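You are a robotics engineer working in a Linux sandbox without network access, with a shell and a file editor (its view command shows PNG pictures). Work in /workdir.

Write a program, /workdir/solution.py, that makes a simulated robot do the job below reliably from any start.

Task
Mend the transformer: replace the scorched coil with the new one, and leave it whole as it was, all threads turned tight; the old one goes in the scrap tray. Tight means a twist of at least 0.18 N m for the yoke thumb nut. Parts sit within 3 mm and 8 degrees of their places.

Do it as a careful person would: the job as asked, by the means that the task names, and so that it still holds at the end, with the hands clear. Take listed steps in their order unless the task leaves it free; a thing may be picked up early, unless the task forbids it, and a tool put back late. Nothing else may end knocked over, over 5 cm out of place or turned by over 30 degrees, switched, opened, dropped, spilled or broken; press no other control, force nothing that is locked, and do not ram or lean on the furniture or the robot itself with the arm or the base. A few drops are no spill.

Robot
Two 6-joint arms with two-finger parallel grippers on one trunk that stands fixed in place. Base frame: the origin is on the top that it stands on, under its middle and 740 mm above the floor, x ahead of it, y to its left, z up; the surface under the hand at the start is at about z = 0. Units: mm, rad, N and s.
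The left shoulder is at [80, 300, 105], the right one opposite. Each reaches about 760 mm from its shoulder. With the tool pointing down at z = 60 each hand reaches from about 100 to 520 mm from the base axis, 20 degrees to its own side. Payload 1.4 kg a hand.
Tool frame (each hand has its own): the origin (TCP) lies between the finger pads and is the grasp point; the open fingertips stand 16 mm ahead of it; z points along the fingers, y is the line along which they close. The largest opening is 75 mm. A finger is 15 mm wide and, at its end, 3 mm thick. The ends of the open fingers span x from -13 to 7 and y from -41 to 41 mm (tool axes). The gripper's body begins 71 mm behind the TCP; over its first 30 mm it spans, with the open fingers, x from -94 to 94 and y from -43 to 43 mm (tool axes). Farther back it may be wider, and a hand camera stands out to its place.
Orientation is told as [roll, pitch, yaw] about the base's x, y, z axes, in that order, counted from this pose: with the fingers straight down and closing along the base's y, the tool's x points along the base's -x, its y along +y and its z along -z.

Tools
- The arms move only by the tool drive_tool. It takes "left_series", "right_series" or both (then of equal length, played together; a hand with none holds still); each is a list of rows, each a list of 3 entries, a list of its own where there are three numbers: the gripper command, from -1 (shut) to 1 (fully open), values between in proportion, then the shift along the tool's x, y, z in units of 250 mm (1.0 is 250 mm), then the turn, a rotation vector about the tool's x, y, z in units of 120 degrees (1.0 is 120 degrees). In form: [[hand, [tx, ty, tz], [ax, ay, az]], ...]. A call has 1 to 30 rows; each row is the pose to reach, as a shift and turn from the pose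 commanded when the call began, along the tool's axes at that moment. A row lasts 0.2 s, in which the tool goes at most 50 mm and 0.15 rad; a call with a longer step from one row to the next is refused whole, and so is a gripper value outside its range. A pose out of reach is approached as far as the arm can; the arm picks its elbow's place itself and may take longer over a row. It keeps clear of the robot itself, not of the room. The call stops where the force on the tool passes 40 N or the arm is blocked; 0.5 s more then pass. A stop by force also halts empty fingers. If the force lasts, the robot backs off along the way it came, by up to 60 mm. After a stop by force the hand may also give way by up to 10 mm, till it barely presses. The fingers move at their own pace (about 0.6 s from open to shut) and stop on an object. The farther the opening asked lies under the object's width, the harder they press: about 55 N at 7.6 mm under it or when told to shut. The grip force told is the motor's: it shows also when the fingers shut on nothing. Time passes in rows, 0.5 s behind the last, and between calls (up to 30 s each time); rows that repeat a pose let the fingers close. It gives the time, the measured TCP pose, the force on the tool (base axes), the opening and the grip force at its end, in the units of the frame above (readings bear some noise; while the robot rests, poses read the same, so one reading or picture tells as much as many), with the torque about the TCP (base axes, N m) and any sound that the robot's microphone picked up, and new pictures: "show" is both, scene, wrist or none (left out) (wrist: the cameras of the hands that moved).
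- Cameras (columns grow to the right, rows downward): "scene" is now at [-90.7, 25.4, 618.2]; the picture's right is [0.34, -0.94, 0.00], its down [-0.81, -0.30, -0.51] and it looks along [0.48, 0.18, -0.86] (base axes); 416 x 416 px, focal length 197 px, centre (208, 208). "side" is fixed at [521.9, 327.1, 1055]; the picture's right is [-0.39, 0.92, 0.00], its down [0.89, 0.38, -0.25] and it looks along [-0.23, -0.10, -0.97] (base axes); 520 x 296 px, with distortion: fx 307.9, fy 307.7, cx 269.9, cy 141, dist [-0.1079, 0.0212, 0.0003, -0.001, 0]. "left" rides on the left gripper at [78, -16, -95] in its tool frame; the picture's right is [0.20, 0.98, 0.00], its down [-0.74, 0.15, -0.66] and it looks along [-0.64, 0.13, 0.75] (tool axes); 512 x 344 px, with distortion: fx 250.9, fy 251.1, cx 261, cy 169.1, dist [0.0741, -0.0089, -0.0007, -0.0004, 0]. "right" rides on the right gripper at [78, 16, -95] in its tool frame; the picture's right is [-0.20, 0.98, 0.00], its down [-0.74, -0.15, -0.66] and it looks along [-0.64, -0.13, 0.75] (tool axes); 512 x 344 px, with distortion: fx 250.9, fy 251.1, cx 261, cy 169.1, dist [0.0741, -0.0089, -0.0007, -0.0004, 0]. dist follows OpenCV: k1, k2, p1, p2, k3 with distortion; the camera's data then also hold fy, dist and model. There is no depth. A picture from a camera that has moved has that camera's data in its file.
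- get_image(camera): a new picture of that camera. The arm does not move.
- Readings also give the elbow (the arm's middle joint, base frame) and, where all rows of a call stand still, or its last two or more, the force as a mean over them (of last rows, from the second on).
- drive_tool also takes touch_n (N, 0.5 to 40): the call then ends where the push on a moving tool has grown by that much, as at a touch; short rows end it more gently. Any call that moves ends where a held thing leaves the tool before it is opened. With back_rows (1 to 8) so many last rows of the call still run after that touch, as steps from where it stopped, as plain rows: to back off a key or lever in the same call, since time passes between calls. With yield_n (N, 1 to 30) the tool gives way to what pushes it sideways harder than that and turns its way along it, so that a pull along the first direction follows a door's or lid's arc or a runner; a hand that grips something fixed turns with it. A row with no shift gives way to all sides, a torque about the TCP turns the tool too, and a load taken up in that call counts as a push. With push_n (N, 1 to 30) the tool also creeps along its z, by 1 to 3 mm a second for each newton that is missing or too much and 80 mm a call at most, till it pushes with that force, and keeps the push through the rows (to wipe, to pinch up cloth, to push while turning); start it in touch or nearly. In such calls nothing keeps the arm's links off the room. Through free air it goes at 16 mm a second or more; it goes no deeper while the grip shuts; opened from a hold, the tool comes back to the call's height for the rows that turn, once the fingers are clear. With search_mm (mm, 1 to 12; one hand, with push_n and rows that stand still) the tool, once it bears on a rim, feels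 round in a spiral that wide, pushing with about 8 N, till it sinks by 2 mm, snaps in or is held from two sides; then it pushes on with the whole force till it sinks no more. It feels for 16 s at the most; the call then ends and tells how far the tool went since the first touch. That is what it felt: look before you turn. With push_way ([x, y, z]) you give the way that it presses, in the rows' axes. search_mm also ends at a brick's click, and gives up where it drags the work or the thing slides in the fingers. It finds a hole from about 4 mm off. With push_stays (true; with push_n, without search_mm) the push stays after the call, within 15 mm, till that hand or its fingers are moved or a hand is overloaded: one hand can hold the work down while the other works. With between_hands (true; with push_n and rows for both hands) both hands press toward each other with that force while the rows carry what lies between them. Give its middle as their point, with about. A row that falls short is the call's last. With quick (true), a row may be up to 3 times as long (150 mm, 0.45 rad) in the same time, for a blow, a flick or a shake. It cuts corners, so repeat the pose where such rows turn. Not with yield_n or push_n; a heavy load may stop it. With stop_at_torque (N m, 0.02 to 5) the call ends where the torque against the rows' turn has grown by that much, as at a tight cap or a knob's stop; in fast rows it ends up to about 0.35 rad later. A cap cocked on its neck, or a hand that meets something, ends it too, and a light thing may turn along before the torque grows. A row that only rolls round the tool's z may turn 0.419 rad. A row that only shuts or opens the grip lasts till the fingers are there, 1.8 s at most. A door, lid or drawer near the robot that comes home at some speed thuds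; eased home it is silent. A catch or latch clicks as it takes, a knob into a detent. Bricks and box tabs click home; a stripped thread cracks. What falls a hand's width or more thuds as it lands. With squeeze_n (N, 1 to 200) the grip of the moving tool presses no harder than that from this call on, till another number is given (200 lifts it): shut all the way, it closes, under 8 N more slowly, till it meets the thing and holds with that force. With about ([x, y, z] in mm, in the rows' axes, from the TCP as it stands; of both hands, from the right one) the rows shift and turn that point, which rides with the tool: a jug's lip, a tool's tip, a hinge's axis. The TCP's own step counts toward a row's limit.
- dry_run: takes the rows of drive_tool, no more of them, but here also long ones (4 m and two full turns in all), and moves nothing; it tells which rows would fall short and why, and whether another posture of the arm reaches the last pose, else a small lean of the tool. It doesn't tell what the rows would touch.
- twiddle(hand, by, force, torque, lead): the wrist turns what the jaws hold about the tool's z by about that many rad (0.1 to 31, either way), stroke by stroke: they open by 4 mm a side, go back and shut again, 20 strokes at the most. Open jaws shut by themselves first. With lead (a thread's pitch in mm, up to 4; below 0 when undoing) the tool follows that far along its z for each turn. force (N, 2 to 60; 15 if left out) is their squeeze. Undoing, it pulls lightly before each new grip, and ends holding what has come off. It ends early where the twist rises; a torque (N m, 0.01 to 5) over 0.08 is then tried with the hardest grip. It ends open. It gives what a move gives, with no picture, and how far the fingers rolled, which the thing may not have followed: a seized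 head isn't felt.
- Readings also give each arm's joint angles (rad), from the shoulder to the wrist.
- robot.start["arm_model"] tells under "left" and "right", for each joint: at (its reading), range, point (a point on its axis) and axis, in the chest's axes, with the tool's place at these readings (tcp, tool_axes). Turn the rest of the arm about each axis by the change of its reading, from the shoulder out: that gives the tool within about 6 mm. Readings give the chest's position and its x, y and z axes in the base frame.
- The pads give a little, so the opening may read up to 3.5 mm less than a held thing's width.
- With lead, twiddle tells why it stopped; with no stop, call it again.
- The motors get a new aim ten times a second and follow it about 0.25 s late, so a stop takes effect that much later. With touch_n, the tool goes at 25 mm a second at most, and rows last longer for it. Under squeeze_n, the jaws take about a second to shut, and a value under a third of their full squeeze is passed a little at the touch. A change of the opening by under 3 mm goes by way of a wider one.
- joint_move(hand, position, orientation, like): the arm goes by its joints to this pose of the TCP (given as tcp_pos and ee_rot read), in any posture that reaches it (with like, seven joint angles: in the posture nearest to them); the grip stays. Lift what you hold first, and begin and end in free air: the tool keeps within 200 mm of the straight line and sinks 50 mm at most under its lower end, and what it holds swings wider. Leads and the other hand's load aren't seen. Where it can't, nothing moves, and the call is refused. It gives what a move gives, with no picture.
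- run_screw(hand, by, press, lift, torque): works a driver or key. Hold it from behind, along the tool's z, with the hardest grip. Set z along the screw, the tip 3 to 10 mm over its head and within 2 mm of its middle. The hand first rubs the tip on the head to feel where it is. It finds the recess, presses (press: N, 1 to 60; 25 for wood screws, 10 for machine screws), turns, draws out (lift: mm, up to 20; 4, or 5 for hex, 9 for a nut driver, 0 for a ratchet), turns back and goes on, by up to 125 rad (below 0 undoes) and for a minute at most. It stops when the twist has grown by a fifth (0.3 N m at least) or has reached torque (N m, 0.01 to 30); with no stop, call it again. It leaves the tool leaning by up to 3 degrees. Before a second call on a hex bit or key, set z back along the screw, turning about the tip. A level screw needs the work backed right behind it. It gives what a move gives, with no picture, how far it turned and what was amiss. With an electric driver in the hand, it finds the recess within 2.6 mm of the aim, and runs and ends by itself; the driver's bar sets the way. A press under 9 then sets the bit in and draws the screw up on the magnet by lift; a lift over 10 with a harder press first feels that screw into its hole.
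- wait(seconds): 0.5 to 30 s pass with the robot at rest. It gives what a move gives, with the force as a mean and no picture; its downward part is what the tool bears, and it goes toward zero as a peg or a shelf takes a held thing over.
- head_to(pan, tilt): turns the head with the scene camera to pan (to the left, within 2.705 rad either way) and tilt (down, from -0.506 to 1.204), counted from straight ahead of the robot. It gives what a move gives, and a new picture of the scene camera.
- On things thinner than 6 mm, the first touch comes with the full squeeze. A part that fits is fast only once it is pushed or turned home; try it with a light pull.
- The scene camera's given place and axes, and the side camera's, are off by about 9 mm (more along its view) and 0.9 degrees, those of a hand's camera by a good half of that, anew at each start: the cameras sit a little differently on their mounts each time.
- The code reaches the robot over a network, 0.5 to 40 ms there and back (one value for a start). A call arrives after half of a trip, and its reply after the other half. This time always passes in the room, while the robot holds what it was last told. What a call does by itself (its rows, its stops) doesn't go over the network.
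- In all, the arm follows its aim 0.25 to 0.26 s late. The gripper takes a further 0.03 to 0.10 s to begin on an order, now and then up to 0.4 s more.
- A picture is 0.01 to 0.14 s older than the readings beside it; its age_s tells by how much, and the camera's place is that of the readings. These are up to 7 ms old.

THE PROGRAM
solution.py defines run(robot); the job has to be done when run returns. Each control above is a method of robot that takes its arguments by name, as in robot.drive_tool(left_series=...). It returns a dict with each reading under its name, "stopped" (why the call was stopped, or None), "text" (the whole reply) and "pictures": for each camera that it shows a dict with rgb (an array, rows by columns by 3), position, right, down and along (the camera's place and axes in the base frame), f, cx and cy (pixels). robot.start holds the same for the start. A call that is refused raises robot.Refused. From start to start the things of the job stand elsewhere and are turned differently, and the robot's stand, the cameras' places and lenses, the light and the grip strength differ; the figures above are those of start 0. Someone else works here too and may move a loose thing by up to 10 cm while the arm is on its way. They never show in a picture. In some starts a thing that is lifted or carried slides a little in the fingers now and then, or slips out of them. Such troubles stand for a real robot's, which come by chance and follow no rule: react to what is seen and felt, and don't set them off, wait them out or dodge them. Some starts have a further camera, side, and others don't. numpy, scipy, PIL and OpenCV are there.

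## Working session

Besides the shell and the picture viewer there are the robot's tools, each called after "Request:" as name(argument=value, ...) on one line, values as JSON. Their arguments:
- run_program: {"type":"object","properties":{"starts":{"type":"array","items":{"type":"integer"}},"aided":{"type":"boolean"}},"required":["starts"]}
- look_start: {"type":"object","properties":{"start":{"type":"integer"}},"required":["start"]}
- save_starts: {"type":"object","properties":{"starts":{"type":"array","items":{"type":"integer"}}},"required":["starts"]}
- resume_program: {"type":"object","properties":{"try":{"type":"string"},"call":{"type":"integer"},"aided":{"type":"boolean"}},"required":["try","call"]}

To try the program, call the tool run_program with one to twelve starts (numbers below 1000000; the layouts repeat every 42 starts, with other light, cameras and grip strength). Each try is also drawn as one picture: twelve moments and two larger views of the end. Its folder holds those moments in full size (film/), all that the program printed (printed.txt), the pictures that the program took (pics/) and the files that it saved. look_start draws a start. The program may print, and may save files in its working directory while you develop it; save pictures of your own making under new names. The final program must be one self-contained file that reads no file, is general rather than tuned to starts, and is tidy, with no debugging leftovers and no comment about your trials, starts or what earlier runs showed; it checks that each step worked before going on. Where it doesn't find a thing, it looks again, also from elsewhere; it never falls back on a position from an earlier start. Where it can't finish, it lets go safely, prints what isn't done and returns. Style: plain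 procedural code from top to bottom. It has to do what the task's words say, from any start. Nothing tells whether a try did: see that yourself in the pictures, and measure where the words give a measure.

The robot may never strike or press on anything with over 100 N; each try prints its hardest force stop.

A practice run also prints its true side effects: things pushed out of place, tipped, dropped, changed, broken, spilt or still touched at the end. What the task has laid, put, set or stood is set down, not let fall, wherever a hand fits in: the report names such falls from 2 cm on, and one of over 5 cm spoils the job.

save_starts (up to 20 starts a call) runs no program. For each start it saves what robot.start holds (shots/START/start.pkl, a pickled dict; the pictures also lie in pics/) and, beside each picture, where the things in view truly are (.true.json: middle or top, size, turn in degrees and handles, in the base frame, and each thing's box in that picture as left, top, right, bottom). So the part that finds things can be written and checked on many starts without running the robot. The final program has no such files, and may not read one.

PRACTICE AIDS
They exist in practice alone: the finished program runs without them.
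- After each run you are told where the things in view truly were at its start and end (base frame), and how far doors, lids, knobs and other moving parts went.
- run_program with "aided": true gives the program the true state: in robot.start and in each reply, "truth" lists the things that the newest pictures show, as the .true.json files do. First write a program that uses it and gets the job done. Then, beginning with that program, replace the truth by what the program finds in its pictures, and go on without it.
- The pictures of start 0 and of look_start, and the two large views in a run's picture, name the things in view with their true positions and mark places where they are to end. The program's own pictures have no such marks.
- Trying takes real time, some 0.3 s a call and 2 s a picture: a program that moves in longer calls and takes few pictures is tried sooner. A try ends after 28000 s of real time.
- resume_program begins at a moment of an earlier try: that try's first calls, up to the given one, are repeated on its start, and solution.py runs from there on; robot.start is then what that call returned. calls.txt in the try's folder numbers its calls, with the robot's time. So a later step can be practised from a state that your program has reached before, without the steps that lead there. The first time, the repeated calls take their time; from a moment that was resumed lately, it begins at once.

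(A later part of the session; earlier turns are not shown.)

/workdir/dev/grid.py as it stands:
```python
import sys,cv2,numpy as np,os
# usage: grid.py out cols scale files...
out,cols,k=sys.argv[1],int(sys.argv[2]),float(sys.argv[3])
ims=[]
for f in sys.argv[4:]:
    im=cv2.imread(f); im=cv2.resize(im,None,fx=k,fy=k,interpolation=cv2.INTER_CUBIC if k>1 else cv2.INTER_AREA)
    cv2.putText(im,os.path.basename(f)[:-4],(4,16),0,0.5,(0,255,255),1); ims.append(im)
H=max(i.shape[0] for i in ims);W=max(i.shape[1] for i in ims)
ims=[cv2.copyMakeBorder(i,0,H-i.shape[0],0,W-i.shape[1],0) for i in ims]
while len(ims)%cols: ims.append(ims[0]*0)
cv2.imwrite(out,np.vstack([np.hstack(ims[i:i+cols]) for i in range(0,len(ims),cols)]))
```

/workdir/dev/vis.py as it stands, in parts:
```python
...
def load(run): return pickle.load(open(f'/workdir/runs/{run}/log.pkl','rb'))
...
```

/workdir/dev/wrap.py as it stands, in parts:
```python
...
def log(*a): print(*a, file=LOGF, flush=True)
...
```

```bash
cd /workdir && cat > dev/tr.py <<'E'
import pickle,sys
L=pickle.load(open(f'runs/{sys.argv[1]}/log.pkl','rb')); a,b=int(sys.argv[2]),int(sys.argv[3]); names=sys.argv[4].split(',')
last=None
for e in L:
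    if not a<=e['n']<=b: continue
    o=' | '.join('%s %s y%s t%s %s'%(t['name'][-4:],[int(x) for x in t['centre']],int(t['yaw']),t['tilt'],[int(x) for x in t['foot_top_z']]) for t in e['r'].get('truth',[]) if 'centre' in t and any(n in t['name'] for n in names))
    if o!=last and o:
        h='left' if 'left_series' in e['kw'] else 'right'
        print(e['n'],'T%5.2f'%e['r'][h+'_torque'][2],'Fz%5.1f'%e['r'][h+'_contact_force'][2],'g%4.1f'%e['r'][h+'_finger_gap'],o); last=o
E
python3 dev/tr.py 020_start3 183 330 yoke; echo; python3 dev/tr.py 020_start7 238 380 yoke
```

```text
183 T 0.01 Fz -4.6 g27.8 yoke [223, 132, 114] y-124 t1 [101, 127] |  nut [329, 410, 8] y-14 t0 [0, 16] |  nut [267, 350, 8] y11 t0 [0, 16]
184 T 0.00 Fz -3.3 g27.8 yoke [224, 134, 110] y-124 t0 [98, 123] |  nut [329, 410, 8] y-14 t0 [0, 16] |  nut [267, 350, 8] y11 t0 [0, 16]
186 T 0.03 Fz -3.3 g27.8 yoke [225, 134, 98] y-124 t0 [86, 110] |  nut [329, 410, 8] y-14 t0 [0, 16] |  nut [267, 350, 8] y11 t0 [0, 16]
188 T-0.01 Fz  2.7 g27.8 yoke [225, 134, 91] y-124 t0 [79, 104] |  nut [329, 410, 8] y-14 t0 [0, 16] |  nut [267, 350, 8] y11 t0 [0, 16]
201 T-0.02 Fz -0.5 g24.2 yoke [225, 134, 91] y-124 t0 [79, 104] |  nut [329, 410, 8] y-14 t0 [0, 16] |  nut [267, 348, 8] y11 t0 [0, 16]
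202 T 0.02 Fz -2.1 g24.2 yoke [225, 134, 91] y-124 t0 [79, 104] |  nut [329, 410, 8] y-14 t0 [0, 16] |  nut [269, 349, 33] y11 t0 [25, 41]
203 T-0.03 Fz -0.3 g24.2 yoke [225, 134, 91] y-124 t0 [79, 104] |  nut [329, 410, 8] y-14 t0 [0, 16] |  nut [175, 60, 146] y41 t1 [137, 154]
205 T 0.03 Fz  0.6 g24.2 yoke [225, 134, 91] y-124 t0 [79, 104] |  nut [329, 410, 8] y-14 t0 [0, 16] |  nut [176, 62, 137] y41 t1 [129, 145]
207 T-0.05 Fz  1.2 g24.2 yoke [225, 134, 91] y-124 t0 [79, 104] |  nut [329, 410, 8] y-14 t0 [0, 16] |  nut [177, 62, 132] y42 t1 [123, 140]
208 T-0.03 Fz  1.2 g24.2 yoke [225, 134, 91] y-124 t0 [79, 104] |  nut [329, 410, 8] y-14 t0 [0, 16] |  nut [177, 62, 131] y42 t1 [123, 140]
209 T 0.02 Fz -0.2 g24.2 yoke [225, 134, 91] y-124 t0 [79, 104] |  nut [329, 410, 8] y-14 t0 [0, 16] |  nut [176, 62, 119] y41 t1 [111, 127]
211 T 0.05 Fz  4.3 g24.2 yoke [225, 134, 91] y-124 t0 [79, 104] |  nut [329, 410, 8] y-14 t0 [0, 16] |  nut [177, 61, 117] y41 t0 [109, 125]
225 T 0.07 Fz  3.2 g24.8 yoke [225, 134, 91] y-124 t0 [79, 104] |  nut [329, 410, 8] y-14 t0 [0, 16] |  nut [177, 61, 116] y-171 t0 [108, 124]
227 T 0.06 Fz  3.2 g24.7 yoke [225, 134, 91] y-124 t0 [79, 104] |  nut [329, 410, 8] y-14 t0 [0, 16] |  nut [177, 61, 116] y-22 t0 [108, 124]
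229 T 0.10 Fz  0.1 g24.7 yoke [225, 134, 91] y-124 t0 [79, 104] |  nut [329, 410, 8] y-14 t0 [0, 16] |  nut [177, 61, 115] y126 t0 [107, 123]
231 T 0.08 Fz  2.3 g24.6 yoke [225, 134, 91] y-124 t0 [79, 104] |  nut [329, 410, 8] y-14 t0 [0, 16] |  nut [177, 61, 115] y-86 t0 [107, 123]
232 T 0.09 Fz  1.1 g24.6 yoke [225, 134, 91] y-124 t0 [79, 104] |  nut [329, 410, 8] y-14 t0 [0, 16] |  nut [177, 61, 115] y-87 t0 [107, 123]
234 T 0.10 Fz  3.2 g24.5 yoke [225, 134, 91] y-124 t0 [79, 104] |  nut [329, 410, 8] y-14 t0 [0, 16] |  nut [177, 61, 114] y62 t0 [106, 122]
236 T 0.11 Fz  2.0 g24.4 yoke [225, 134, 91] y-124 t0 [79, 104] |  nut [329, 410, 8] y-14 t0 [0, 16] |  nut [177, 61, 113] y-150 t0 [105, 121]
237 T-0.02 Fz -1.0 g42.4 yoke [225, 134, 91] y-124 t0 [79, 104] |  nut [329, 410, 8] y-14 t0 [0, 16] |  nut [177, 61, 113] y-151 t0 [105, 121]
238 T 0.07 Fz  3.4 g24.2 yoke [225, 134, 91] y-124 t0 [79, 104] |  nut [329, 410, 8] y-14 t0 [0, 16] |  nut [177, 61, 113] y-3 t0 [105, 121]
240 T 0.06 Fz  0.8 g24.2 yoke [225, 134, 91] y-124 t0 [79, 104] |  nut [329, 410, 8] y-14 t0 [0, 16] |  nut [177, 61, 112] y146 t0 [104, 120]
243 T-0.08 Fz  1.1 g24.2 yoke [225, 134, 92] y-124 t0 [80, 104] |  nut [329, 410, 8] y-14 t0 [0, 16] |  nut [177, 61, 112] y90 t0 [104, 120]
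250 T 0.24 Fz  0.4 g24.2 yoke [225, 134, 92] y-124 t0 [80, 104] |  nut [329, 410, 8] y-14 t0 [0, 16] |  nut [177, 61, 112] y89 t0 [104, 120]
251 T 0.28 Fz  0.3 g24.2 yoke [225, 134, 92] y-124 t0 [80, 104] |  nut [329, 410, 8] y-14 t0 [0, 16] |  nut [177, 61, 112] y88 t0 [104, 120]
252 T 0.33 Fz  0.6 g24.2 yoke [225, 134, 92] y-124 t0 [80, 104] |  nut [329, 410, 8] y-14 t0 [0, 16] |  nut [177, 61, 112] y86 t0 [104, 120]
253 T 0.38 Fz  0.2 g24.2 yoke [225, 134, 92] y-124 t0 [80, 104] |  nut [329, 410, 8] y-14 t0 [0, 16] |  nut [177, 61, 112] y85 t0 [104, 120]
264 T-0.07 Fz -0.3 g24.2 yoke [225, 134, 92] y-124 t0 [80, 104] |  nut [328, 410, 8] y-15 t1 [0, 16] |  nut [177, 61, 112] y85 t0 [104, 120]
265 T 0.05 Fz -1.4 g24.2 yoke [225, 134, 92] y-124 t0 [80, 104] |  nut [329, 410, 30] y-15 t1 [22, 38] |  nut [177, 61, 112] y85 t0 [104, 120]
266 T 0.00 Fz  0.4 g24.2 yoke [225, 134, 92] y-124 t0 [80, 104] |  nut [274, 206, 150] y44 t1 [141, 158] |  nut [177, 61, 112] y85 t0 [104, 120]
268 T 0.04 Fz  0.3 g24.2 yoke [225, 134, 92] y-124 t0 [80, 104] |  nut [273, 206, 135] y43 t1 [127, 144] |  nut [177, 61, 112] y85 t0 [104, 120]
270 T 0.02 Fz  0.5 g24.2 yoke [225, 134, 92] y-124 t0 [80, 104] |  nut [274, 207, 130] y44 t1 [122, 138] |  nut [177, 61, 112] y85 t0 [104, 120]
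272 T-0.01 Fz  3.0 g24.2 yoke [225, 134, 92] y-124 t0 [80, 104] |  nut [275, 207, 117] y44 t0 [109, 125] |  nut [177, 61, 112] y85 t0 [104, 120]
287 T 0.09 Fz  3.8 g24.5 yoke [225, 134, 92] y-124 t0 [80, 104] |  nut [275, 207, 116] y-169 t0 [108, 124] |  nut [177, 61, 112] y85 t0 [104, 120]
289 T 0.04 Fz  2.8 g24.2 yoke [225, 134, 92] y-124 t0 [80, 104] |  nut [275, 207, 116] y-21 t0 [108, 124] |  nut [177, 61, 112] y85 t0 [104, 120]
291 T 0.09 Fz  2.0 g24.2 yoke [225, 134, 92] y-124 t0 [80, 104] |  nut [275, 207, 115] y127 t0 [107, 123] |  nut [177, 61, 112] y85 t0 [104, 120]
293 T 0.10 Fz  1.2 g24.2 yoke [225, 134, 92] y-124 t0 [80, 104] |  nut [275, 207, 115] y-84 t0 [107, 123] |  nut [177, 61, 112] y85 t0 [104, 120]
295 T-0.05 Fz  2.0 g42.2 yoke [225, 134, 92] y-124 t0 [80, 104] |  nut [275, 207, 115] y-85 t0 [107, 123] |  nut [177, 61, 112] y85 t0 [104, 120]
296 T 0.08 Fz  0.5 g24.2 yoke [225, 134, 92] y-124 t0 [80, 104] |  nut [275, 207, 114] y64 t0 [106, 122] |  nut [177, 61, 112] y85 t0 [104, 120]
298 T 0.04 Fz  0.9 g24.4 yoke [225, 134, 92] y-124 t0 [80, 104] |  nut [275, 207, 113] y-147 t0 [105, 121] |  nut [177, 61, 112] y85 t0 [104, 120]
300 T 0.05 Fz  2.7 g24.4 yoke [225, 134, 92] y-124 t0 [80, 104] |  nut [275, 207, 113] y2 t0 [105, 121] |  nut [177, 61, 112] y85 t0 [104, 120]
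302 T 0.01 Fz  2.7 g24.4 yoke [225, 134, 92] y-124 t0 [80, 104] |  nut [275, 207, 112] y152 t0 [104, 120] |  nut [177, 61, 112] y85 t0 [104, 120]
305 T 0.06 Fz  1.9 g24.4 yoke [225, 134, 92] y-124 t0 [80, 104] |  nut [275, 207, 112] y-58 t0 [104, 120] |  nut [177, 61, 112] y85 t0 [104, 120]
307 T 0.06 Fz  1.8 g24.4 yoke [225, 134, 92] y-124 t0 [79, 104] |  nut [275, 207, 111] y91 t0 [103, 119] |  nut [177, 61, 112] y85 t0 [104, 120]
309 T-0.07 Fz -0.1 g24.5 yoke [225, 134, 91] y-124 t0 [79, 104] |  nut [275, 207, 111] y-74 t0 [103, 119] |  nut [177, 61, 112] y85 t0 [104, 120]
317 T 0.28 Fz  0.5 g24.7 yoke [225, 134, 91] y-124 t0 [79, 104] |  nut [275, 207, 111] y-76 t0 [103, 119] |  nut [177, 61, 112] y85 t0 [104, 120]
318 T 0.31 Fz -0.6 g24.7 yoke [225, 134, 91] y-124 t0 [79, 104] |  nut [275, 207, 111] y-78 t0 [103, 119] |  nut [177, 61, 112] y85 t0 [104, 120]
319 T 0.29 Fz -0.5 g24.7 yoke [225, 134, 91] y-124 t0 [79, 104] |  nut [275, 207, 111] y-80 t0 [103, 119] |  nut [177, 61, 112] y85 t0 [104, 120]
320 T 0.31 Fz  0.8 g24.7 yoke [225, 134, 91] y-124 t0 [79, 104] |  nut [275, 207, 111] y-81 t0 [103, 119] |  nut [177, 61, 112] y85 t0 [104, 120]
321 T 0.38 Fz -0.4 g24.7 yoke [225, 134, 91] y-124 t0 [79, 104] |  nut [275, 207, 111] y-83 t0 [103, 119] |  nut [177, 61, 112] y85 t0 [104, 120]
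322 T 0.41 Fz -0.2 g24.7 yoke [225, 134, 91] y-124 t0 [79, 104] |  nut [275, 207, 111] y-85 t0 [103, 119] |  nut [177, 61, 112] y85 t0 [104, 120]

238 T 0.06 Fz  3.7 g27.8 yoke [298, 95, 106] y-170 t1 [94, 118] |  nut [276, 353, 8] y-58 t0 [0, 16] |  nut [280, 252, 8] y-55 t0 [0, 16]
242 T-0.02 Fz -6.3 g27.8 yoke [295, 95, 101] y-170 t1 [88, 114] |  nut [276, 353, 8] y-58 t0 [0, 16] |  nut [280, 252, 8] y-55 t0 [0, 16]
244 T 0.10 Fz  3.2 g27.8 yoke [295, 95, 92] y-170 t0 [80, 104] |  nut [276, 353, 8] y-58 t0 [0, 16] |  nut [280, 252, 8] y-55 t0 [0, 16]
257 T-0.01 Fz  0.4 g24.6 yoke [295, 95, 92] y-170 t0 [80, 104] |  nut [276, 353, 8] y-58 t0 [0, 16] |  nut [280, 252, 8] y-55 t1 [0, 17]
258 T 0.04 Fz -2.3 g24.6 yoke [295, 95, 92] y-170 t0 [80, 104] |  nut [276, 353, 8] y-58 t0 [0, 16] |  nut [281, 251, 32] y-55 t1 [24, 40]
259 T-0.05 Fz  1.1 g24.6 yoke [295, 95, 92] y-170 t0 [80, 104] |  nut [276, 353, 8] y-58 t0 [0, 16] |  nut [207, 78, 151] y5 t1 [142, 159]
261 T 0.01 Fz  0.4 g24.6 yoke [295, 95, 92] y-170 t0 [80, 104] |  nut [276, 353, 8] y-58 t0 [0, 16] |  nut [205, 79, 134] y5 t1 [126, 143]
263 T 0.00 Fz  1.6 g24.6 yoke [295, 95, 92] y-170 t0 [80, 104] |  nut [276, 353, 8] y-58 t0 [0, 16] |  nut [207, 79, 129] y5 t1 [121, 138]
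265 T 0.00 Fz  2.2 g24.6 yoke [295, 95, 92] y-170 t0 [80, 104] |  nut [276, 353, 8] y-58 t0 [0, 16] |  nut [208, 80, 117] y6 t0 [109, 125]
267 T 0.03 Fz  7.8 g24.6 yoke [295, 95, 92] y-170 t0 [80, 104] |  nut [276, 353, 8] y-58 t0 [0, 16] |  nut [207, 80, 117] y6 t0 [109, 125]
268 T 0.02 Fz  8.4 g24.6 yoke [295, 95, 92] y-170 t0 [80, 104] |  nut [276, 353, 8] y-58 t0 [0, 16] |  nut [208, 80, 117] y6 t0 [109, 125]
281 T 0.07 Fz  4.8 g24.3 yoke [295, 95, 92] y-170 t0 [80, 104] |  nut [276, 353, 8] y-58 t0 [0, 16] |  nut [207, 80, 116] y153 t0 [108, 124]
282 T-0.05 Fz -0.1 g42.1 yoke [295, 95, 92] y-170 t0 [80, 104] |  nut [276, 353, 8] y-58 t0 [0, 16] |  nut [208, 80, 116] y153 t0 [108, 124]
283 T 0.03 Fz  6.1 g24.3 yoke [295, 95, 92] y-170 t0 [80, 104] |  nut [276, 353, 8] y-58 t0 [0, 16] |  nut [207, 80, 116] y-59 t0 [108, 124]
284 T-0.03 Fz  1.9 g42.1 yoke [295, 95, 92] y-170 t0 [80, 104] |  nut [276, 353, 8] y-58 t0 [0, 16] |  nut [208, 80, 116] y-59 t0 [108, 124]
285 T 0.03 Fz  1.4 g24.3 yoke [295, 95, 92] y-170 t0 [80, 104] |  nut [276, 353, 8] y-58 t0 [0, 16] |  nut [207, 80, 115] y89 t0 [107, 123]
286 T-0.04 Fz  0.1 g42.1 yoke [295, 95, 92] y-170 t0 [80, 104] |  nut [276, 353, 8] y-58 t0 [0, 16] |  nut [208, 80, 115] y88 t0 [107, 123]
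287 T 0.01 Fz  2.2 g24.3 yoke [295, 95, 92] y-170 t0 [80, 104] |  nut [276, 353, 8] y-58 t0 [0, 16] |  nut [207, 80, 115] y-123 t0 [107, 123]
289 T-0.02 Fz  1.9 g42.4 yoke [295, 95, 92] y-170 t0 [80, 104] |  nut [276, 353, 8] y-58 t0 [0, 16] |  nut [208, 80, 115] y-123 t0 [107, 123]
290 T 0.08 Fz  2.6 g24.3 yoke [295, 95, 92] y-170 t0 [80, 104] |  nut [276, 353, 8] y-58 t0 [0, 16] |  nut [207, 80, 114] y25 t0 [106, 122]
291 T-0.02 Fz -0.8 g42.4 yoke [295, 95, 92] y-170 t0 [80, 104] |  nut [276, 353, 8] y-58 t0 [0, 16] |  nut [208, 80, 114] y25 t0 [106, 122]
292 T 0.08 Fz  1.4 g24.6 yoke [295, 95, 92] y-170 t0 [80, 104] |  nut [276, 353, 8] y-58 t0 [0, 16] |  nut [208, 80, 113] y174 t0 [105, 121]
294 T 0.05 Fz  0.2 g24.6 yoke [295, 95, 92] y-170 t0 [80, 104] |  nut [276, 353, 8] y-58 t0 [0, 16] |  nut [208, 80, 113] y-38 t0 [105, 121]
296 T 0.10 Fz -0.3 g24.6 yoke [295, 95, 92] y-170 t0 [80, 104] |  nut [276, 353, 8] y-58 t0 [0, 16] |  nut [208, 80, 112] y110 t0 [104, 120]
299 T-0.11 Fz  1.2 g24.6 yoke [295, 95, 92] y-170 t0 [80, 104] |  nut [276, 353, 8] y-58 t0 [0, 16] |  nut [208, 80, 112] y54 t0 [104, 120]
307 T 0.29 Fz -0.1 g24.6 yoke [295, 95, 92] y-170 t0 [80, 104] |  nut [276, 353, 8] y-58 t0 [0, 16] |  nut [208, 80, 112] y53 t0 [104, 120]
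308 T 0.35 Fz  1.0 g24.6 yoke [295, 95, 92] y-170 t0 [80, 104] |  nut [276, 353, 8] y-58 t0 [0, 16] |  nut [208, 80, 112] y51 t0 [104, 120]
309 T 0.43 Fz -0.2 g24.6 yoke [295, 95, 92] y-170 t0 [80, 104] |  nut [276, 353, 8] y-58 t0 [0, 16] |  nut [208, 80, 112] y49 t0 [104, 120]
320 T 0.00 Fz -0.6 g24.6 yoke [295, 95, 92] y-170 t0 [80, 104] |  nut [276, 352, 9] y-58 t0 [1, 17] |  nut [208, 80, 112] y49 t0 [104, 120]
321 T 0.05 Fz -2.9 g24.6 yoke [295, 95, 92] y-170 t0 [80, 104] |  nut [275, 354, 33] y-58 t0 [25, 41] |  nut [208, 80, 112] y49 t0 [104, 120]
322 T-0.01 Fz -1.6 g24.6 yoke [295, 95, 92] y-170 t0 [80, 104] |  nut [380, 108, 150] y3 t2 [141, 159] |  nut [208, 80, 112] y49 t0 [104, 120]
324 T 0.00 Fz  0.7 g24.6 yoke [295, 95, 92] y-170 t0 [80, 104] |  nut [381, 108, 136] y2 t2 [127, 144] |  nut [208, 80, 112] y49 t0 [104, 120]
326 T-0.02 Fz  0.9 g24.6 yoke [295, 95, 92] y-170 t0 [80, 104] |  nut [381, 108, 128] y2 t2 [119, 136] |  nut [208, 80, 112] y49 t0 [104, 120]
328 T-0.01 Fz  0.9 g24.6 yoke [295, 95, 92] y-170 t0 [80, 104] |  nut [381, 108, 121] y2 t1 [112, 129] |  nut [208, 80, 112] y49 t0 [104, 120]
330 T 0.02 Fz  2.3 g24.6 yoke [295, 95, 92] y-170 t0 [80, 104] |  nut [381, 108, 117] y2 t0 [109, 125] |  nut [208, 80, 112] y49 t0 [104, 120]
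334 T 0.02 Fz -0.4 g43.5 yoke [295, 95, 92] y-170 t0 [80, 104] |  nut [381, 108, 117] y3 t0 [109, 125] |  nut [208, 80, 112] y49 t0 [104, 120]
344 T 0.10 Fz  2.9 g24.3 yoke [295, 95, 92] y-170 t0 [80, 104] |  nut [381, 108, 116] y150 t0 [108, 124] |  nut [208, 80, 112] y49 t0 [104, 120]
345 T-0.07 Fz  2.1 g42.4 yoke [295, 95, 92] y-170 t0 [80, 104] |  nut [381, 108, 116] y151 t0 [108, 124] |  nut [208, 80, 112] y49 t0 [104, 120]
346 T 0.10 Fz  0.6 g24.3 yoke [295, 95, 92] y-170 t0 [80, 104] |  nut [381, 108, 116] y-62 t0 [108, 124] |  nut [208, 80, 112] y49 t0 [104, 120]
348 T 0.11 Fz  2.1 g24.3 yoke [295, 95, 92] y-170 t0 [80, 104] |  nut [381, 108, 115] y87 t0 [107, 123] |  nut [208, 80, 112] y49 t0 [104, 120]
350 T 0.11 Fz -0.4 g24.3 yoke [295, 95, 92] y-170 t0 [80, 104] |  nut [381, 108, 115] y-123 t0 [107, 123] |  nut [208, 80, 112] y49 t0 [104, 120]
353 T 0.09 Fz  3.7 g24.3 yoke [295, 95, 92] y-170 t0 [80, 104] |  nut [381, 108, 114] y26 t0 [106, 122] |  nut [208, 80, 112] y49 t0 [104, 120]
355 T 0.11 Fz  1.0 g24.3 yoke [295, 95, 92] y-170 t0 [80, 104] |  nut [381, 108, 113] y176 t0 [105, 122] |  nut [208, 80, 112] y49 t0 [104, 120]
356 T-0.04 Fz  2.6 g42.4 yoke [295, 95, 92] y-170 t0 [80, 104] |  nut [381, 108, 113] y175 t0 [105, 121] |  nut [208, 80, 112] y49 t0 [104, 120]
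357 T 0.12 Fz  1.8 g24.3 yoke [295, 95, 92] y-170 t0 [80, 104] |  nut [381, 108, 113] y-35 t0 [105, 121] |  nut [208, 80, 112] y49 t0 [104, 120]
358 T-0.03 Fz  2.2 g42.4 yoke [295, 95, 92] y-170 t0 [80, 104] |  nut [381, 108, 113] y-36 t0 [105, 121] |  nut [208, 80, 112] y49 t0 [104, 120]
359 T 0.11 Fz  2.5 g24.3 yoke [295, 95, 92] y-170 t0 [80, 104] |  nut [381, 108, 112] y114 t0 [104, 120] |  nut [208, 80, 112] y49 t0 [104, 120]
362 T-0.06 Fz  2.6 g24.3 yoke [295, 95, 92] y-170 t0 [80, 104] |  nut [381, 108, 112] y52 t0 [104, 120] |  nut [208, 80, 112] y49 t0 [104, 120]
368 T-0.03 Fz  1.2 g24.6 yoke [295, 95, 92] y-170 t0 [80, 104] |  nut [381, 108, 112] y53 t0 [104, 120] |  nut [208, 80, 112] y49 t0 [104, 120]
369 T 0.24 Fz -4.7 g24.6 yoke [295, 95, 92] y-170 t0 [80, 104] |  nut [381, 108, 112] y52 t0 [104, 120] |  nut [208, 80, 112] y49 t0 [104, 120]
372 T 0.28 Fz -0.4 g24.3 yoke [295, 95, 92] y-170 t0 [80, 104] |  nut [381, 108, 112] y51 t0 [104, 120] |  nut [208, 80, 112] y49 t0 [104, 120]
373 T 0.28 Fz -0.5 g24.3 yoke [295, 95, 92] y-170 t0 [80, 104] |  nut [381, 108, 112] y50 t0 [104, 120] |  nut [208, 80, 112] y49 t0 [104, 120]
374 T 0.32 Fz -0.6 g24.3 yoke [295, 95, 92] y-170 t0 [80, 104] |  nut [381, 108, 112] y49 t0 [104, 120] |  nut [208, 80, 112] y49 t0 [104, 120]
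375 T 0.41 Fz  0.2 g24.3 yoke [295, 95, 92] y-170 t0 [80, 104] |  nut [381, 108, 112] y47 t0 [104, 120] |  nut [208, 80, 112] y49 t0 [104, 120]
```

```bash
cd /workdir && python3 dev/tr.py 020_start3 0 112 yoke | cut -c1-150 | head -60; echo; python3 dev/tr.py 019_start3 150 400 "core yoke" | tail; grep "^#24[0-9]\|^#25[0-4]" runs/020_start3/log.txt | cut -c1-330
```

```text
1 T-0.02 Fz  0.4 g 9.7 yoke [226, 134, 91] y-124 t0 [79, 103] |  nut [275, 207, 111] y-124 t0 [103, 119] |  nut [177, 61, 111] y-124 t0 [103, 119]
28 T-0.08 Fz  0.0 g24.2 yoke [226, 134, 91] y-124 t0 [79, 103] |  nut [275, 207, 111] y-124 t0 [103, 119] |  nut [177, 61, 112] y87 t0 [104, 120]
31 T-0.13 Fz  0.3 g24.2 yoke [226, 134, 91] y-124 t0 [79, 103] |  nut [275, 207, 111] y-124 t0 [103, 119] |  nut [177, 61, 112] y-61 t0 [104, 120]
33 T-0.11 Fz  0.1 g24.2 yoke [226, 134, 91] y-124 t0 [79, 103] |  nut [275, 207, 111] y-124 t0 [103, 119] |  nut [177, 61, 113] y149 t0 [105, 121]
34 T 0.06 Fz  2.9 g42.2 yoke [226, 134, 91] y-124 t0 [79, 103] |  nut [275, 207, 111] y-124 t0 [103, 119] |  nut [177, 61, 113] y150 t0 [105, 121]
35 T-0.08 Fz  0.8 g24.2 yoke [226, 134, 91] y-124 t0 [79, 103] |  nut [275, 207, 111] y-124 t0 [103, 119] |  nut [177, 61, 113] y1 t0 [105, 121]
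37 T-0.09 Fz -0.1 g24.4 yoke [226, 134, 91] y-124 t0 [79, 103] |  nut [275, 207, 111] y-124 t0 [103, 119] |  nut [177, 61, 114] y-147 t0 [106, 122]
40 T-0.09 Fz  0.4 g24.5 yoke [226, 134, 91] y-124 t0 [79, 103] |  nut [275, 207, 111] y-124 t0 [103, 119] |  nut [177, 61, 114] y64 t0 [106, 123]
41 T 0.02 Fz  2.1 g42.5 yoke [226, 134, 91] y-124 t0 [79, 103] |  nut [275, 207, 111] y-124 t0 [103, 119] |  nut [177, 61, 114] y64 t0 [106, 122]
42 T-0.12 Fz  0.4 g24.6 yoke [226, 134, 91] y-124 t0 [79, 103] |  nut [275, 207, 111] y-124 t0 [103, 119] |  nut [177, 61, 115] y-85 t0 [107, 123]
44 T-0.10 Fz  0.6 g24.7 yoke [226, 134, 91] y-124 t0 [79, 103] |  nut [275, 207, 111] y-124 t0 [103, 119] |  nut [177, 61, 116] y126 t0 [108, 124]
46 T-0.08 Fz  0.3 g24.7 yoke [226, 134, 91] y-124 t0 [79, 103] |  nut [275, 207, 111] y-124 t0 [103, 119] |  nut [177, 61, 116] y-23 t0 [108, 124]
49 T-0.06 Fz  1.3 g24.7 yoke [226, 134, 91] y-124 t0 [79, 103] |  nut [275, 207, 111] y-124 t0 [103, 119] |  nut [177, 61, 117] y-171 t0 [109, 125]
51 T-0.06 Fz  1.7 g24.8 yoke [226, 134, 91] y-124 t0 [79, 103] |  nut [275, 207, 111] y-124 t0 [103, 119] |  nut [177, 62, 118] y41 t1 [110, 127]
52 T 0.00 Fz -1.5 g24.8 yoke [226, 134, 91] y-124 t0 [79, 103] |  nut [275, 207, 111] y-124 t0 [103, 119] |  nut [176, 63, 127] y41 t1 [118, 135]
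53 T 0.01 Fz -2.2 g24.8 yoke [226, 134, 91] y-124 t0 [79, 103] |  nut [275, 207, 111] y-124 t0 [103, 119] |  nut [177, 63, 136] y41 t2 [127, 144]
54 T 0.01 Fz  0.0 g24.8 yoke [226, 134, 91] y-124 t0 [79, 103] |  nut [275, 207, 111] y-124 t0 [103, 119] |  nut [265, 350, 149] y11 t2 [141, 158]
56 T 0.00 Fz  0.4 g24.8 yoke [226, 134, 91] y-124 t0 [79, 103] |  nut [275, 207, 111] y-124 t0 [103, 119] |  nut [267, 350, 71] y11 t1 [62, 79]
57 T-0.04 Fz  0.5 g24.8 yoke [226, 134, 91] y-124 t0 [79, 103] |  nut [275, 207, 111] y-124 t0 [103, 119] |  nut [267, 350, 30] y11 t1 [22, 39]
58 T 0.01 Fz  5.0 g24.8 yoke [226, 134, 91] y-124 t0 [79, 103] |  nut [275, 207, 111] y-124 t0 [103, 119] |  nut [267, 350, 8] y11 t1 [0, 16]
61 T 0.02 Fz -0.5 g43.8 yoke [226, 134, 91] y-124 t0 [79, 103] |  nut [275, 207, 111] y-124 t0 [103, 119] |  nut [267, 350, 8] y11 t0 [0, 16]
71 T-0.07 Fz  1.6 g24.7 yoke [226, 134, 91] y-124 t0 [79, 103] |  nut [275, 207, 112] y87 t0 [104, 120] |  nut [267, 350, 8] y11 t0 [0, 16]
74 T-0.11 Fz  0.8 g24.6 yoke [226, 134, 91] y-124 t0 [79, 103] |  nut [275, 207, 112] y-60 t0 [104, 120] |  nut [267, 350, 8] y11 t0 [0, 16]
76 T-0.09 Fz -0.1 g24.4 yoke [226, 134, 91] y-124 t0 [79, 103] |  nut [275, 207, 113] y152 t0 [105, 121] |  nut [267, 350, 8] y11 t0 [0, 16]
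78 T-0.08 Fz  1.6 g24.2 yoke [226, 134, 91] y-124 t0 [79, 103] |  nut [275, 207, 113] y6 t0 [105, 121] |  nut [267, 350, 8] y11 t0 [0, 16]
80 T-0.09 Fz  2.0 g24.1 yoke [226, 134, 91] y-124 t0 [79, 103] |  nut [275, 207, 114] y-142 t0 [106, 122] |  nut [267, 350, 8] y11 t0 [0, 16]
83 T-0.08 Fz -0.1 g24.2 yoke [226, 134, 91] y-124 t0 [79, 103] |  nut [275, 207, 115] y69 t0 [106, 123] |  nut [267, 350, 8] y11 t0 [0, 16]
84 T 0.06 Fz  0.1 g42.2 yoke [226, 134, 91] y-124 t0 [79, 103] |  nut [275, 207, 115] y69 t0 [107, 123] |  nut [267, 350, 8] y11 t0 [0, 16]
85 T-0.07 Fz -0.2 g24.2 yoke [226, 134, 91] y-124 t0 [79, 103] |  nut [275, 207, 115] y-80 t0 [107, 123] |  nut [267, 350, 8] y11 t0 [0, 16]
87 T-0.05 Fz  2.2 g24.4 yoke [226, 134, 91] y-124 t0 [79, 103] |  nut [275, 207, 116] y131 t0 [108, 124] |  nut [267, 350, 8] y11 t0 [0, 16]
89 T-0.08 Fz  2.1 g24.4 yoke [226, 134, 91] y-124 t0 [79, 103] |  nut [275, 207, 116] y-17 t0 [108, 124] |  nut [267, 350, 8] y11 t0 [0, 16]
92 T-0.11 Fz  1.6 g24.5 yoke [226, 134, 91] y-124 t0 [79, 103] |  nut [275, 207, 117] y-166 t0 [109, 125] |  nut [267, 350, 8] y11 t0 [0, 16]
94 T-0.04 Fz  1.4 g24.6 yoke [226, 134, 91] y-124 t0 [79, 103] |  nut [275, 208, 117] y46 t1 [109, 126] |  nut [267, 350, 8] y11 t0 [0, 16]
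95 T-0.01 Fz -2.7 g24.6 yoke [226, 134, 91] y-124 t0 [79, 103] |  nut [274, 208, 125] y46 t1 [117, 133] |  nut [267, 350, 8] y11 t0 [0, 16]
96 T-0.02 Fz -2.3 g24.6 yoke [226, 134, 91] y-124 t0 [79, 103] |  nut [274, 208, 134] y46 t1 [126, 142] |  nut [267, 350, 8] y11 t0 [0, 16]
97 T 0.01 Fz -1.3 g24.6 yoke [226, 134, 91] y-124 t0 [79, 103] |  nut [327, 411, 148] y-14 t1 [139, 156] |  nut [267, 350, 8] y11 t0 [0, 16]
99 T 0.01 Fz  1.2 g24.6 yoke [226, 134, 91] y-124 t0 [79, 103] |  nut [330, 411, 69] y-14 t1 [61, 78] |  nut [267, 350, 8] y11 t0 [0, 16]
100 T 0.01 Fz  1.1 g24.6 yoke [226, 134, 91] y-124 t0 [79, 103] |  nut [328, 410, 29] y-14 t1 [21, 38] |  nut [267, 350, 8] y11 t0 [0, 16]
101 T-0.01 Fz  2.4 g24.6 yoke [226, 134, 91] y-124 t0 [79, 103] |  nut [329, 410, 8] y-14 t1 [0, 17] |  nut [267, 350, 8] y11 t0 [0, 16]
104 T 0.01 Fz -0.5 g43.6 yoke [226, 134, 91] y-124 t0 [79, 103] |  nut [329, 410, 8] y-14 t0 [0, 16] |  nut [267, 350, 8] y11 t0 [0, 16]

250 T-0.02 Fz -7.7 g27.8 yoke [231, 132, 107] y-127 t6 [84, 131]
251 T-0.07 Fz -0.4 g27.8 yoke [231, 132, 100] y-127 t5 [79, 121]
253 T-0.05 Fz  4.5 g27.8 yoke [227, 135, 97] y-124 t6 [75, 118]
255 T 0.06 Fz 10.8 g27.8 yoke [227, 135, 92] y-124 t3 [79, 104]
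257 T-0.29 Fz 14.3 g27.8 yoke [227, 135, 92] y-124 t4 [79, 105]
258 T-0.03 Fz  5.5 g45.8 yoke [227, 135, 91] y-124 t0 [79, 103]
319 T 0.01 Fz  5.4 g24.1 yoke [227, 135, 91] y-124 t0 [79, 104]
320 T 0.06 Fz  8.4 g24.1 yoke [227, 135, 91] y-124 t0 [79, 103]
321 T 0.01 Fz  7.7 g24.1 yoke [226, 134, 93] y-124 t3 [77, 110]
323 T-0.05 Fz -1.2 g24.1 yoke [227, 135, 91] y-124 t0 [79, 103]
#240 drive_tool left 11 {'show': 'none', 'quick': True, 'stop_at_torque': 0.25} t 515.1 p [181.5, 57.8, 127.0] [0.002, 0.017, -2.99] F [2.4, -1.9, 0.8] T [-0.34, 0.08, 0.06] gap 24.2 51.2 []
#241 drive_tool left 1 {'show': 'wrist'} t 515.8 p [181.5, 57.8, 127.0] [0.002, 0.017, -2.99] F [1.1, -0.8, 2.0] T [-0.2, 0.06, 0.04] gap 24.2 51.5 []
#242 drive_tool left 11 {'show': 'none', 'quick': True} t 519.2 p [179.1, 61.9, 127.3] [-0.016, -0.002, 0.702] F [0.6, 0.3, 0.2] T [-0.02, 0.05, -0.02] gap 42.2 0.0 []
#243 drive_tool left 29 {'show': 'none', 'quick': True, 'stop_at_torque': 0.25} t 523.5 p [180.7, 61.7, 127.9] [-0.004, -0.01, -0.284] F [0.7, -2.4, 1.1] T [-0.09, 0.01, -0.08] gap 24.2 51.0 ['stopped in row 10 (left hand): the torque grew by the amount asked; the commanded pose is now the measured one']
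#244 drive_tool left 1 {'show': 'none'} t 524.2 p [180.9, 61.9, 127.9] [-0.003, -0.01, -0.283] F [1.3, -0.3, -0.1] T [-0.06, 0.03, -0.01] gap 24.2 51.1 []
#245 drive_tool left 1 {'show': 'wrist'} t 525.0 p [180.9, 61.9, 127.9] [-0.003, -0.01, -0.283] F [1.8, -1.2, 0.5] T [-0.03, -0.06, -0.05] gap 24.2 51.1 []
#246 drive_tool left 4 {'show': 'none', 'quick': True} t 527.1 p [179.4, 61.6, 126.1] [-0.01, -0.012, 0.717] F [1.9, -4.6, 1.5] T [0.03, 0.0, -0.06] gap 42.2 0.1 []
#247 drive_tool left 1 {'show': 'wrist'} t 527.8 p [179.3, 61.7, 126.0] [-0.009, -0.014, 0.716] F [1.3, -2.7, 0.7] T [0.03, -0.01, -0.02] gap 42.2 0.1 []
#248 drive_tool left 3 {'show': 'none'} t 529.5 p [178.0, 61.9, 125.7] [-0.002, -0.023, 0.712] F [-0.4, 2.6, -1.3] T [-0.04, 0.01, -0.06] gap 42.2 0.1 []
#249 drive_tool left 1 {'show': 'none'} t 530.4 p [178.9, 61.7, 125.9] [-0.003, -0.028, 0.721] F [-1.3, 0.9, 0.3] T [-0.19, -0.07, 0.07] gap 24.2 51.6 []
#250 drive_tool left 2 {'show': 'none', 'quick': True} t 531.3 p [178.9, 61.6, 125.9] [-0.003, -0.028, 0.703] F [-1.8, 2.9, 0.4] T [-0.21, -0.01, 0.24] gap 24.2 50.6 []
#251 drive_tool left 2 {'show': 'none', 'quick': True} t 532.3 p [179.1, 61.7, 125.9] [0.0, -0.028, 0.675] F [-3.0, 1.5, 0.3] T [-0.21, -0.03, 0.28] gap 24.2 50.9 []
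#252 drive_tool left 2 {'show': 'none', 'quick': True} t 533.2 p [179.5, 61.8, 125.8] [0.002, -0.026, 0.641] F [-3.1, 1.2, 0.6] T [0.33, 0.09, 0.33] gap 24.2 50.9 []
#253 drive_tool left 2 {'show': 'none', 'quick': True} t 534.1 p [178.6, 61.4, 126.0] [0.005, -0.03, 0.611] F [-2.7, 3.0, 0.2] T [-0.24, 0.01, 0.38] gap 24.2 50.9 []
#254 drive_tool left 1 {'show': 'none'} t 534.9 p [178.5, 61.5, 126.0] [0.005, -0.028, 0.614] F [-0.8, 1.4, 0.1] T [-0.3, -0.15, -0.02] gap 24.2 50.7 []
```

```bash
cd /workdir && ls runs/020_start7/ | head -100 | tr '\n' ' '; ls runs/020_start7/pics | wc -l; python3 dev/tr.py 020_start7 205 250 "core yoke,new coil,transformer core"
```

```text
calls.txt cp_106.pkl cp_124.pkl cp_142.pkl cp_198.pkl cp_20.pkl cp_249.pkl cp_312.pkl cp_378.pkl cp_63.pkl film film.png log.pkl log.txt map_left_020.png o_012_spot_tran.jpg o_015_spot_tran.jpg o_016_watch.jpg o_018_watch.jpg o_020_spot_new.jpg o_020_spot_tray.jpg o_020_watch.jpg o_022_watch.jpg o_024_watch.jpg o_026_watch.jpg o_029_watch.jpg o_038_watch.jpg o_047_watch.jpg o_063_watch.jpg o_065_watch.jpg o_067_watch.jpg o_069_watch.jpg o_072_watch.jpg o_081_watch.jpg o_090_watch.jpg o_106_watch.jpg o_108_watch.jpg o_110_watch.jpg o_112_watch.jpg o_124_watch.jpg o_126_watch.jpg o_128_watch.jpg o_130_watch.jpg o_135_watch.jpg o_142_watch.jpg o_155_spot_new.jpg o_158_watch.jpg o_160_watch.jpg o_162_watch.jpg o_174_watch.jpg o_177_watch.jpg o_179_watch.jpg o_181_watch.jpg o_186_watch.jpg o_188_watch.jpg o_190_watch.jpg o_192_watch.jpg o_194_watch.jpg o_198_watch.jpg o_200_watch.jpg o_202_watch.jpg o_204_watch.jpg o_209_watch.jpg o_211_watch.jpg o_213_watch.jpg o_215_watch.jpg o_217_watch.jpg o_219_watch.jpg o_221_watch.jpg o_223_watch.jpg o_226_watch.jpg o_228_watch.jpg o_230_watch.jpg o_232_watch.jpg o_235_watch.jpg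 o_237_watch.jpg o_239_watch.jpg o_241_watch.jpg o_243_watch.jpg o_245_watch.jpg o_249_watch.jpg o_251_watch.jpg o_253_watch.jpg o_255_watch.jpg o_260_watch.jpg o_262_watch.jpg o_264_watch.jpg o_266_watch.jpg o_269_watch.jpg o_273_watch.jpg o_275_watch.jpg o_277_watch.jpg o_279_watch.jpg o_288_watch.jpg o_297_watch.jpg o_301_watch.jpg o_303_watch.jpg o_314_watch.jpg o_316_watch.jpg o_318_watch.jpg 226
205 T 0.00 Fz -1.1 g49.7 core [294, 94, 57] y-171 t0 [0, 114] | coil [256, 87, 55] y-81 t0 [33, 77] | yoke [361, 327, 12] y94 t0 [0, 24]
207 T 0.01 Fz -6.9 g27.8 core [294, 94, 57] y-171 t0 [0, 114] | coil [256, 87, 55] y-81 t0 [33, 77] | yoke [356, 325, 26] y94 t2 [12, 39]
208 T 0.01 Fz -6.0 g27.8 core [294, 94, 57] y-171 t0 [0, 114] | coil [256, 87, 55] y-81 t0 [33, 77] | yoke [302, 96, 142] y-170 t1 [129, 154]
210 T 0.02 Fz -3.5 g27.8 core [294, 94, 57] y-171 t0 [0, 114] | coil [256, 87, 55] y-81 t0 [33, 77] | yoke [298, 95, 114] y-171 t2 [99, 130]
212 T 0.04 Fz -1.9 g27.8 core [294, 94, 57] y-171 t0 [0, 114] | coil [256, 87, 55] y-81 t0 [33, 77] | yoke [298, 95, 109] y-171 t2 [94, 125]
214 T-0.05 Fz  4.1 g27.8 core [294, 94, 57] y-171 t0 [0, 114] | coil [256, 87, 55] y-81 t0 [33, 77] | yoke [299, 94, 106] y-170 t1 [94, 118]
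216 T 0.00 Fz  1.5 g27.8 core [294, 94, 57] y-171 t0 [0, 114] | coil [256, 87, 55] y-81 t0 [33, 77] | yoke [299, 93, 107] y-170 t1 [94, 119]
217 T 0.02 Fz  0.8 g27.8 core [294, 94, 57] y-171 t0 [0, 114] | coil [256, 87, 55] y-81 t0 [33, 77] | yoke [299, 93, 106] y-170 t0 [94, 119]
218 T-0.12 Fz  2.2 g27.8 core [294, 94, 57] y-171 t0 [0, 114] | coil [256, 87, 55] y-81 t0 [33, 77] | yoke [300, 95, 106] y-170 t1 [94, 118]
222 T-0.15 Fz  3.5 g27.8 core [294, 94, 57] y-171 t0 [0, 114] | coil [256, 87, 55] y-81 t0 [33, 77] | yoke [300, 96, 106] y-170 t1 [94, 118]
224 T 0.03 Fz -5.6 g27.8 core [294, 94, 57] y-171 t0 [0, 114] | coil [256, 87, 55] y-81 t0 [33, 77] | yoke [300, 96, 107] y-170 t0 [94, 119]
225 T 0.00 Fz -6.4 g27.8 core [294, 94, 57] y-171 t0 [0, 114] | coil [256, 87, 55] y-81 t0 [33, 77] | yoke [298, 95, 114] y-170 t0 [102, 126]
227 T-0.02 Fz -3.9 g27.8 core [294, 94, 57] y-171 t0 [0, 114] | coil [256, 87, 55] y-81 t0 [33, 77] | yoke [298, 94, 109] y-171 t0 [97, 121]
228 T 0.00 Fz -3.9 g27.8 core [294, 94, 57] y-171 t0 [0, 114] | coil [256, 87, 55] y-81 t0 [33, 77] | yoke [298, 95, 109] y-171 t0 [97, 121]
229 T-0.03 Fz  5.1 g27.8 core [294, 94, 57] y-171 t0 [0, 114] | coil [256, 87, 55] y-81 t0 [33, 77] | yoke [297, 94, 106] y-170 t0 [94, 118]
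231 T-0.01 Fz -3.0 g27.8 core [294, 94, 57] y-171 t0 [0, 114] | coil [256, 87, 55] y-81 t0 [33, 77] | yoke [295, 95, 100] y-171 t1 [87, 114]
232 T-0.05 Fz -3.3 g27.8 core [294, 94, 57] y-171 t0 [0, 114] | coil [256, 87, 55] y-81 t0 [33, 77] | yoke [295, 95, 100] y-171 t1 [87, 113]
233 T-0.04 Fz -5.5 g27.8 core [294, 94, 57] y-171 t0 [0, 114] | coil [256, 87, 55] y-81 t0 [33, 77] | yoke [296, 95, 109] y-170 t1 [96, 122]
234 T 0.03 Fz -7.0 g27.8 core [294, 94, 57] y-171 t0 [0, 114] | coil [256, 87, 55] y-81 t0 [33, 77] | yoke [298, 94, 117] y-170 t0 [104, 130]
235 T 0.04 Fz -5.7 g27.8 core [294, 94, 57] y-171 t0 [0, 114] | coil [256, 87, 55] y-81 t0 [33, 77] | yoke [299, 94, 117] y-170 t0 [104, 130]
236 T-0.01 Fz -3.4 g27.8 core [294, 94, 57] y-171 t0 [0, 114] | coil [256, 87, 55] y-81 t0 [33, 77] | yoke [298, 95, 111] y-170 t0 [99, 124]
238 T 0.06 Fz  3.7 g27.8 core [294, 94, 57] y-171 t0 [0, 114] | coil [256, 87, 55] y-81 t0 [33, 77] | yoke [298, 95, 106] y-170 t1 [94, 118]
242 T-0.02 Fz -6.3 g27.8 core [294, 94, 57] y-171 t0 [0, 114] | coil [256, 87, 55] y-81 t0 [33, 77] | yoke [295, 95, 101] y-170 t1 [88, 114]
244 T 0.10 Fz  3.2 g27.8 core [294, 94, 57] y-171 t0 [0, 114] | coil [256, 87, 55] y-81 t0 [33, 77] | yoke [295, 95, 92] y-170 t0 [80, 104]
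```

```bash
cd /workdir && cd runs/020_start7 && python3 ../../dev/grid.py /workdir/dev/m.png 2 0.8 o_202_watch.jpg o_204_watch.jpg o_211_watch.jpg o_249_watch.jpg; grep -A14 "^STEP bring ('yoke', 'transformer" log.txt | cut -c1-200
```

```text
STEP bring ('yoke', 'transformer')
grasp yoke transformer 0.77 yaw 3.14 tilt 0.0
#199 drive_tool left 17 {'show': 'none'} t 431.0 p [357.4, 331.0, 157.8] [0.047, -0.068, -1.435] F [-2.0, -0.3, -1.7] T [0.01, 0.03, -0.04] gap 49.7 0.1 []
#200 drive_tool left 1 {'show': 'wrist'} t 431.7 p [357.4, 331.0, 157.9] [0.047, -0.068, -1.435] F [-2.5, 1.3, -1.9] T [-0.03, -0.04, -0.02] gap 49.7 0.0 []
  watch yoke 0.91 (346.6 342.5 -4.2 | yaw 96.3 lean 0.9) [ -1.35  -1.28  18.93  37.38  67.27 -35.11]
#201 drive_tool left 13 {'show': 'none'} t 435.1 p [360.0, 331.6, 45.3] [0.042, -0.077, -1.428] F [-0.3, -0.2, 0.9] T [0.01, 0.04, 0.02] gap 49.7 0.1 []
#202 drive_tool left 1 {'show': 'wrist'} t 435.8 p [360.0, 331.6, 45.3] [0.042, -0.077, -1.428] F [-0.3, -1.4, 1.5] T [0.0, 0.01, 0.01] gap 49.7 0.0 []
  watch yoke 0.83 (344.4 343.3 -1.8 | yaw 96.2 lean 0.2) [ -1.35  -1.28  18.93  37.38  67.27 -35.11]
#203 drive_tool left 4 {'show': 'none'} t 437.4 p [357.7, 331.5, 19.6] [0.042, -0.075, -1.442] F [0.5, -0.3, 0.9] T [-0.02, 0.02, 0.01] gap 49.7 0.0 []
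#204 drive_tool left 1 {'show': 'wrist'} t 438.1 p [357.6, 331.5, 19.6] [0.042, -0.075, -1.442] F [0.4, -0.3, 1.6] T [-0.04, 0.03, 0.01] gap 49.7 0.1 []
  watch yoke 0.63 (344.1 343.3 -2.0 | yaw 95.9 lean 0.2) [ -1.35  -1.28  18.93  37.38  67.27 -35.11]
#205 drive_tool left 3 {'show': 'none'} t 439.5 p [357.9, 331.4, 19.8] [0.042, -0.077, -1.433] F [-0.9, -0.7, -1.1] T [0.02, -0.01, 0.0] gap 49.7 0.2 []
#206 drive_tool left 1 {'show': 'none'} t 440.4 p [358.0, 331.7, 20.0] [0.042, -0.071, -1.433] F [-0.9, 0.0, 0.5] T [0.04, 0.05, -0.05] gap 27.8 57.1 []
#207 drive_tool left 7 {'show': 'none'} t 442.3 p [353.0, 329.5, 34.7] [0.009, -0.078, -1.435] F [-0.4, -1.0, -6.9] T [0.06, -0.06, 0.01] gap 27.8 56.9 []
#208 drive_tool left 25 {'show': 'none'} t 448.0 p [293.3, 84.3, 154.4] [-0.07, 0.007, 0.229] F [-2.0, 1.7, -6.0] T [-0.11, 0.05, 0.01] gap 27.8 56.7 []
```

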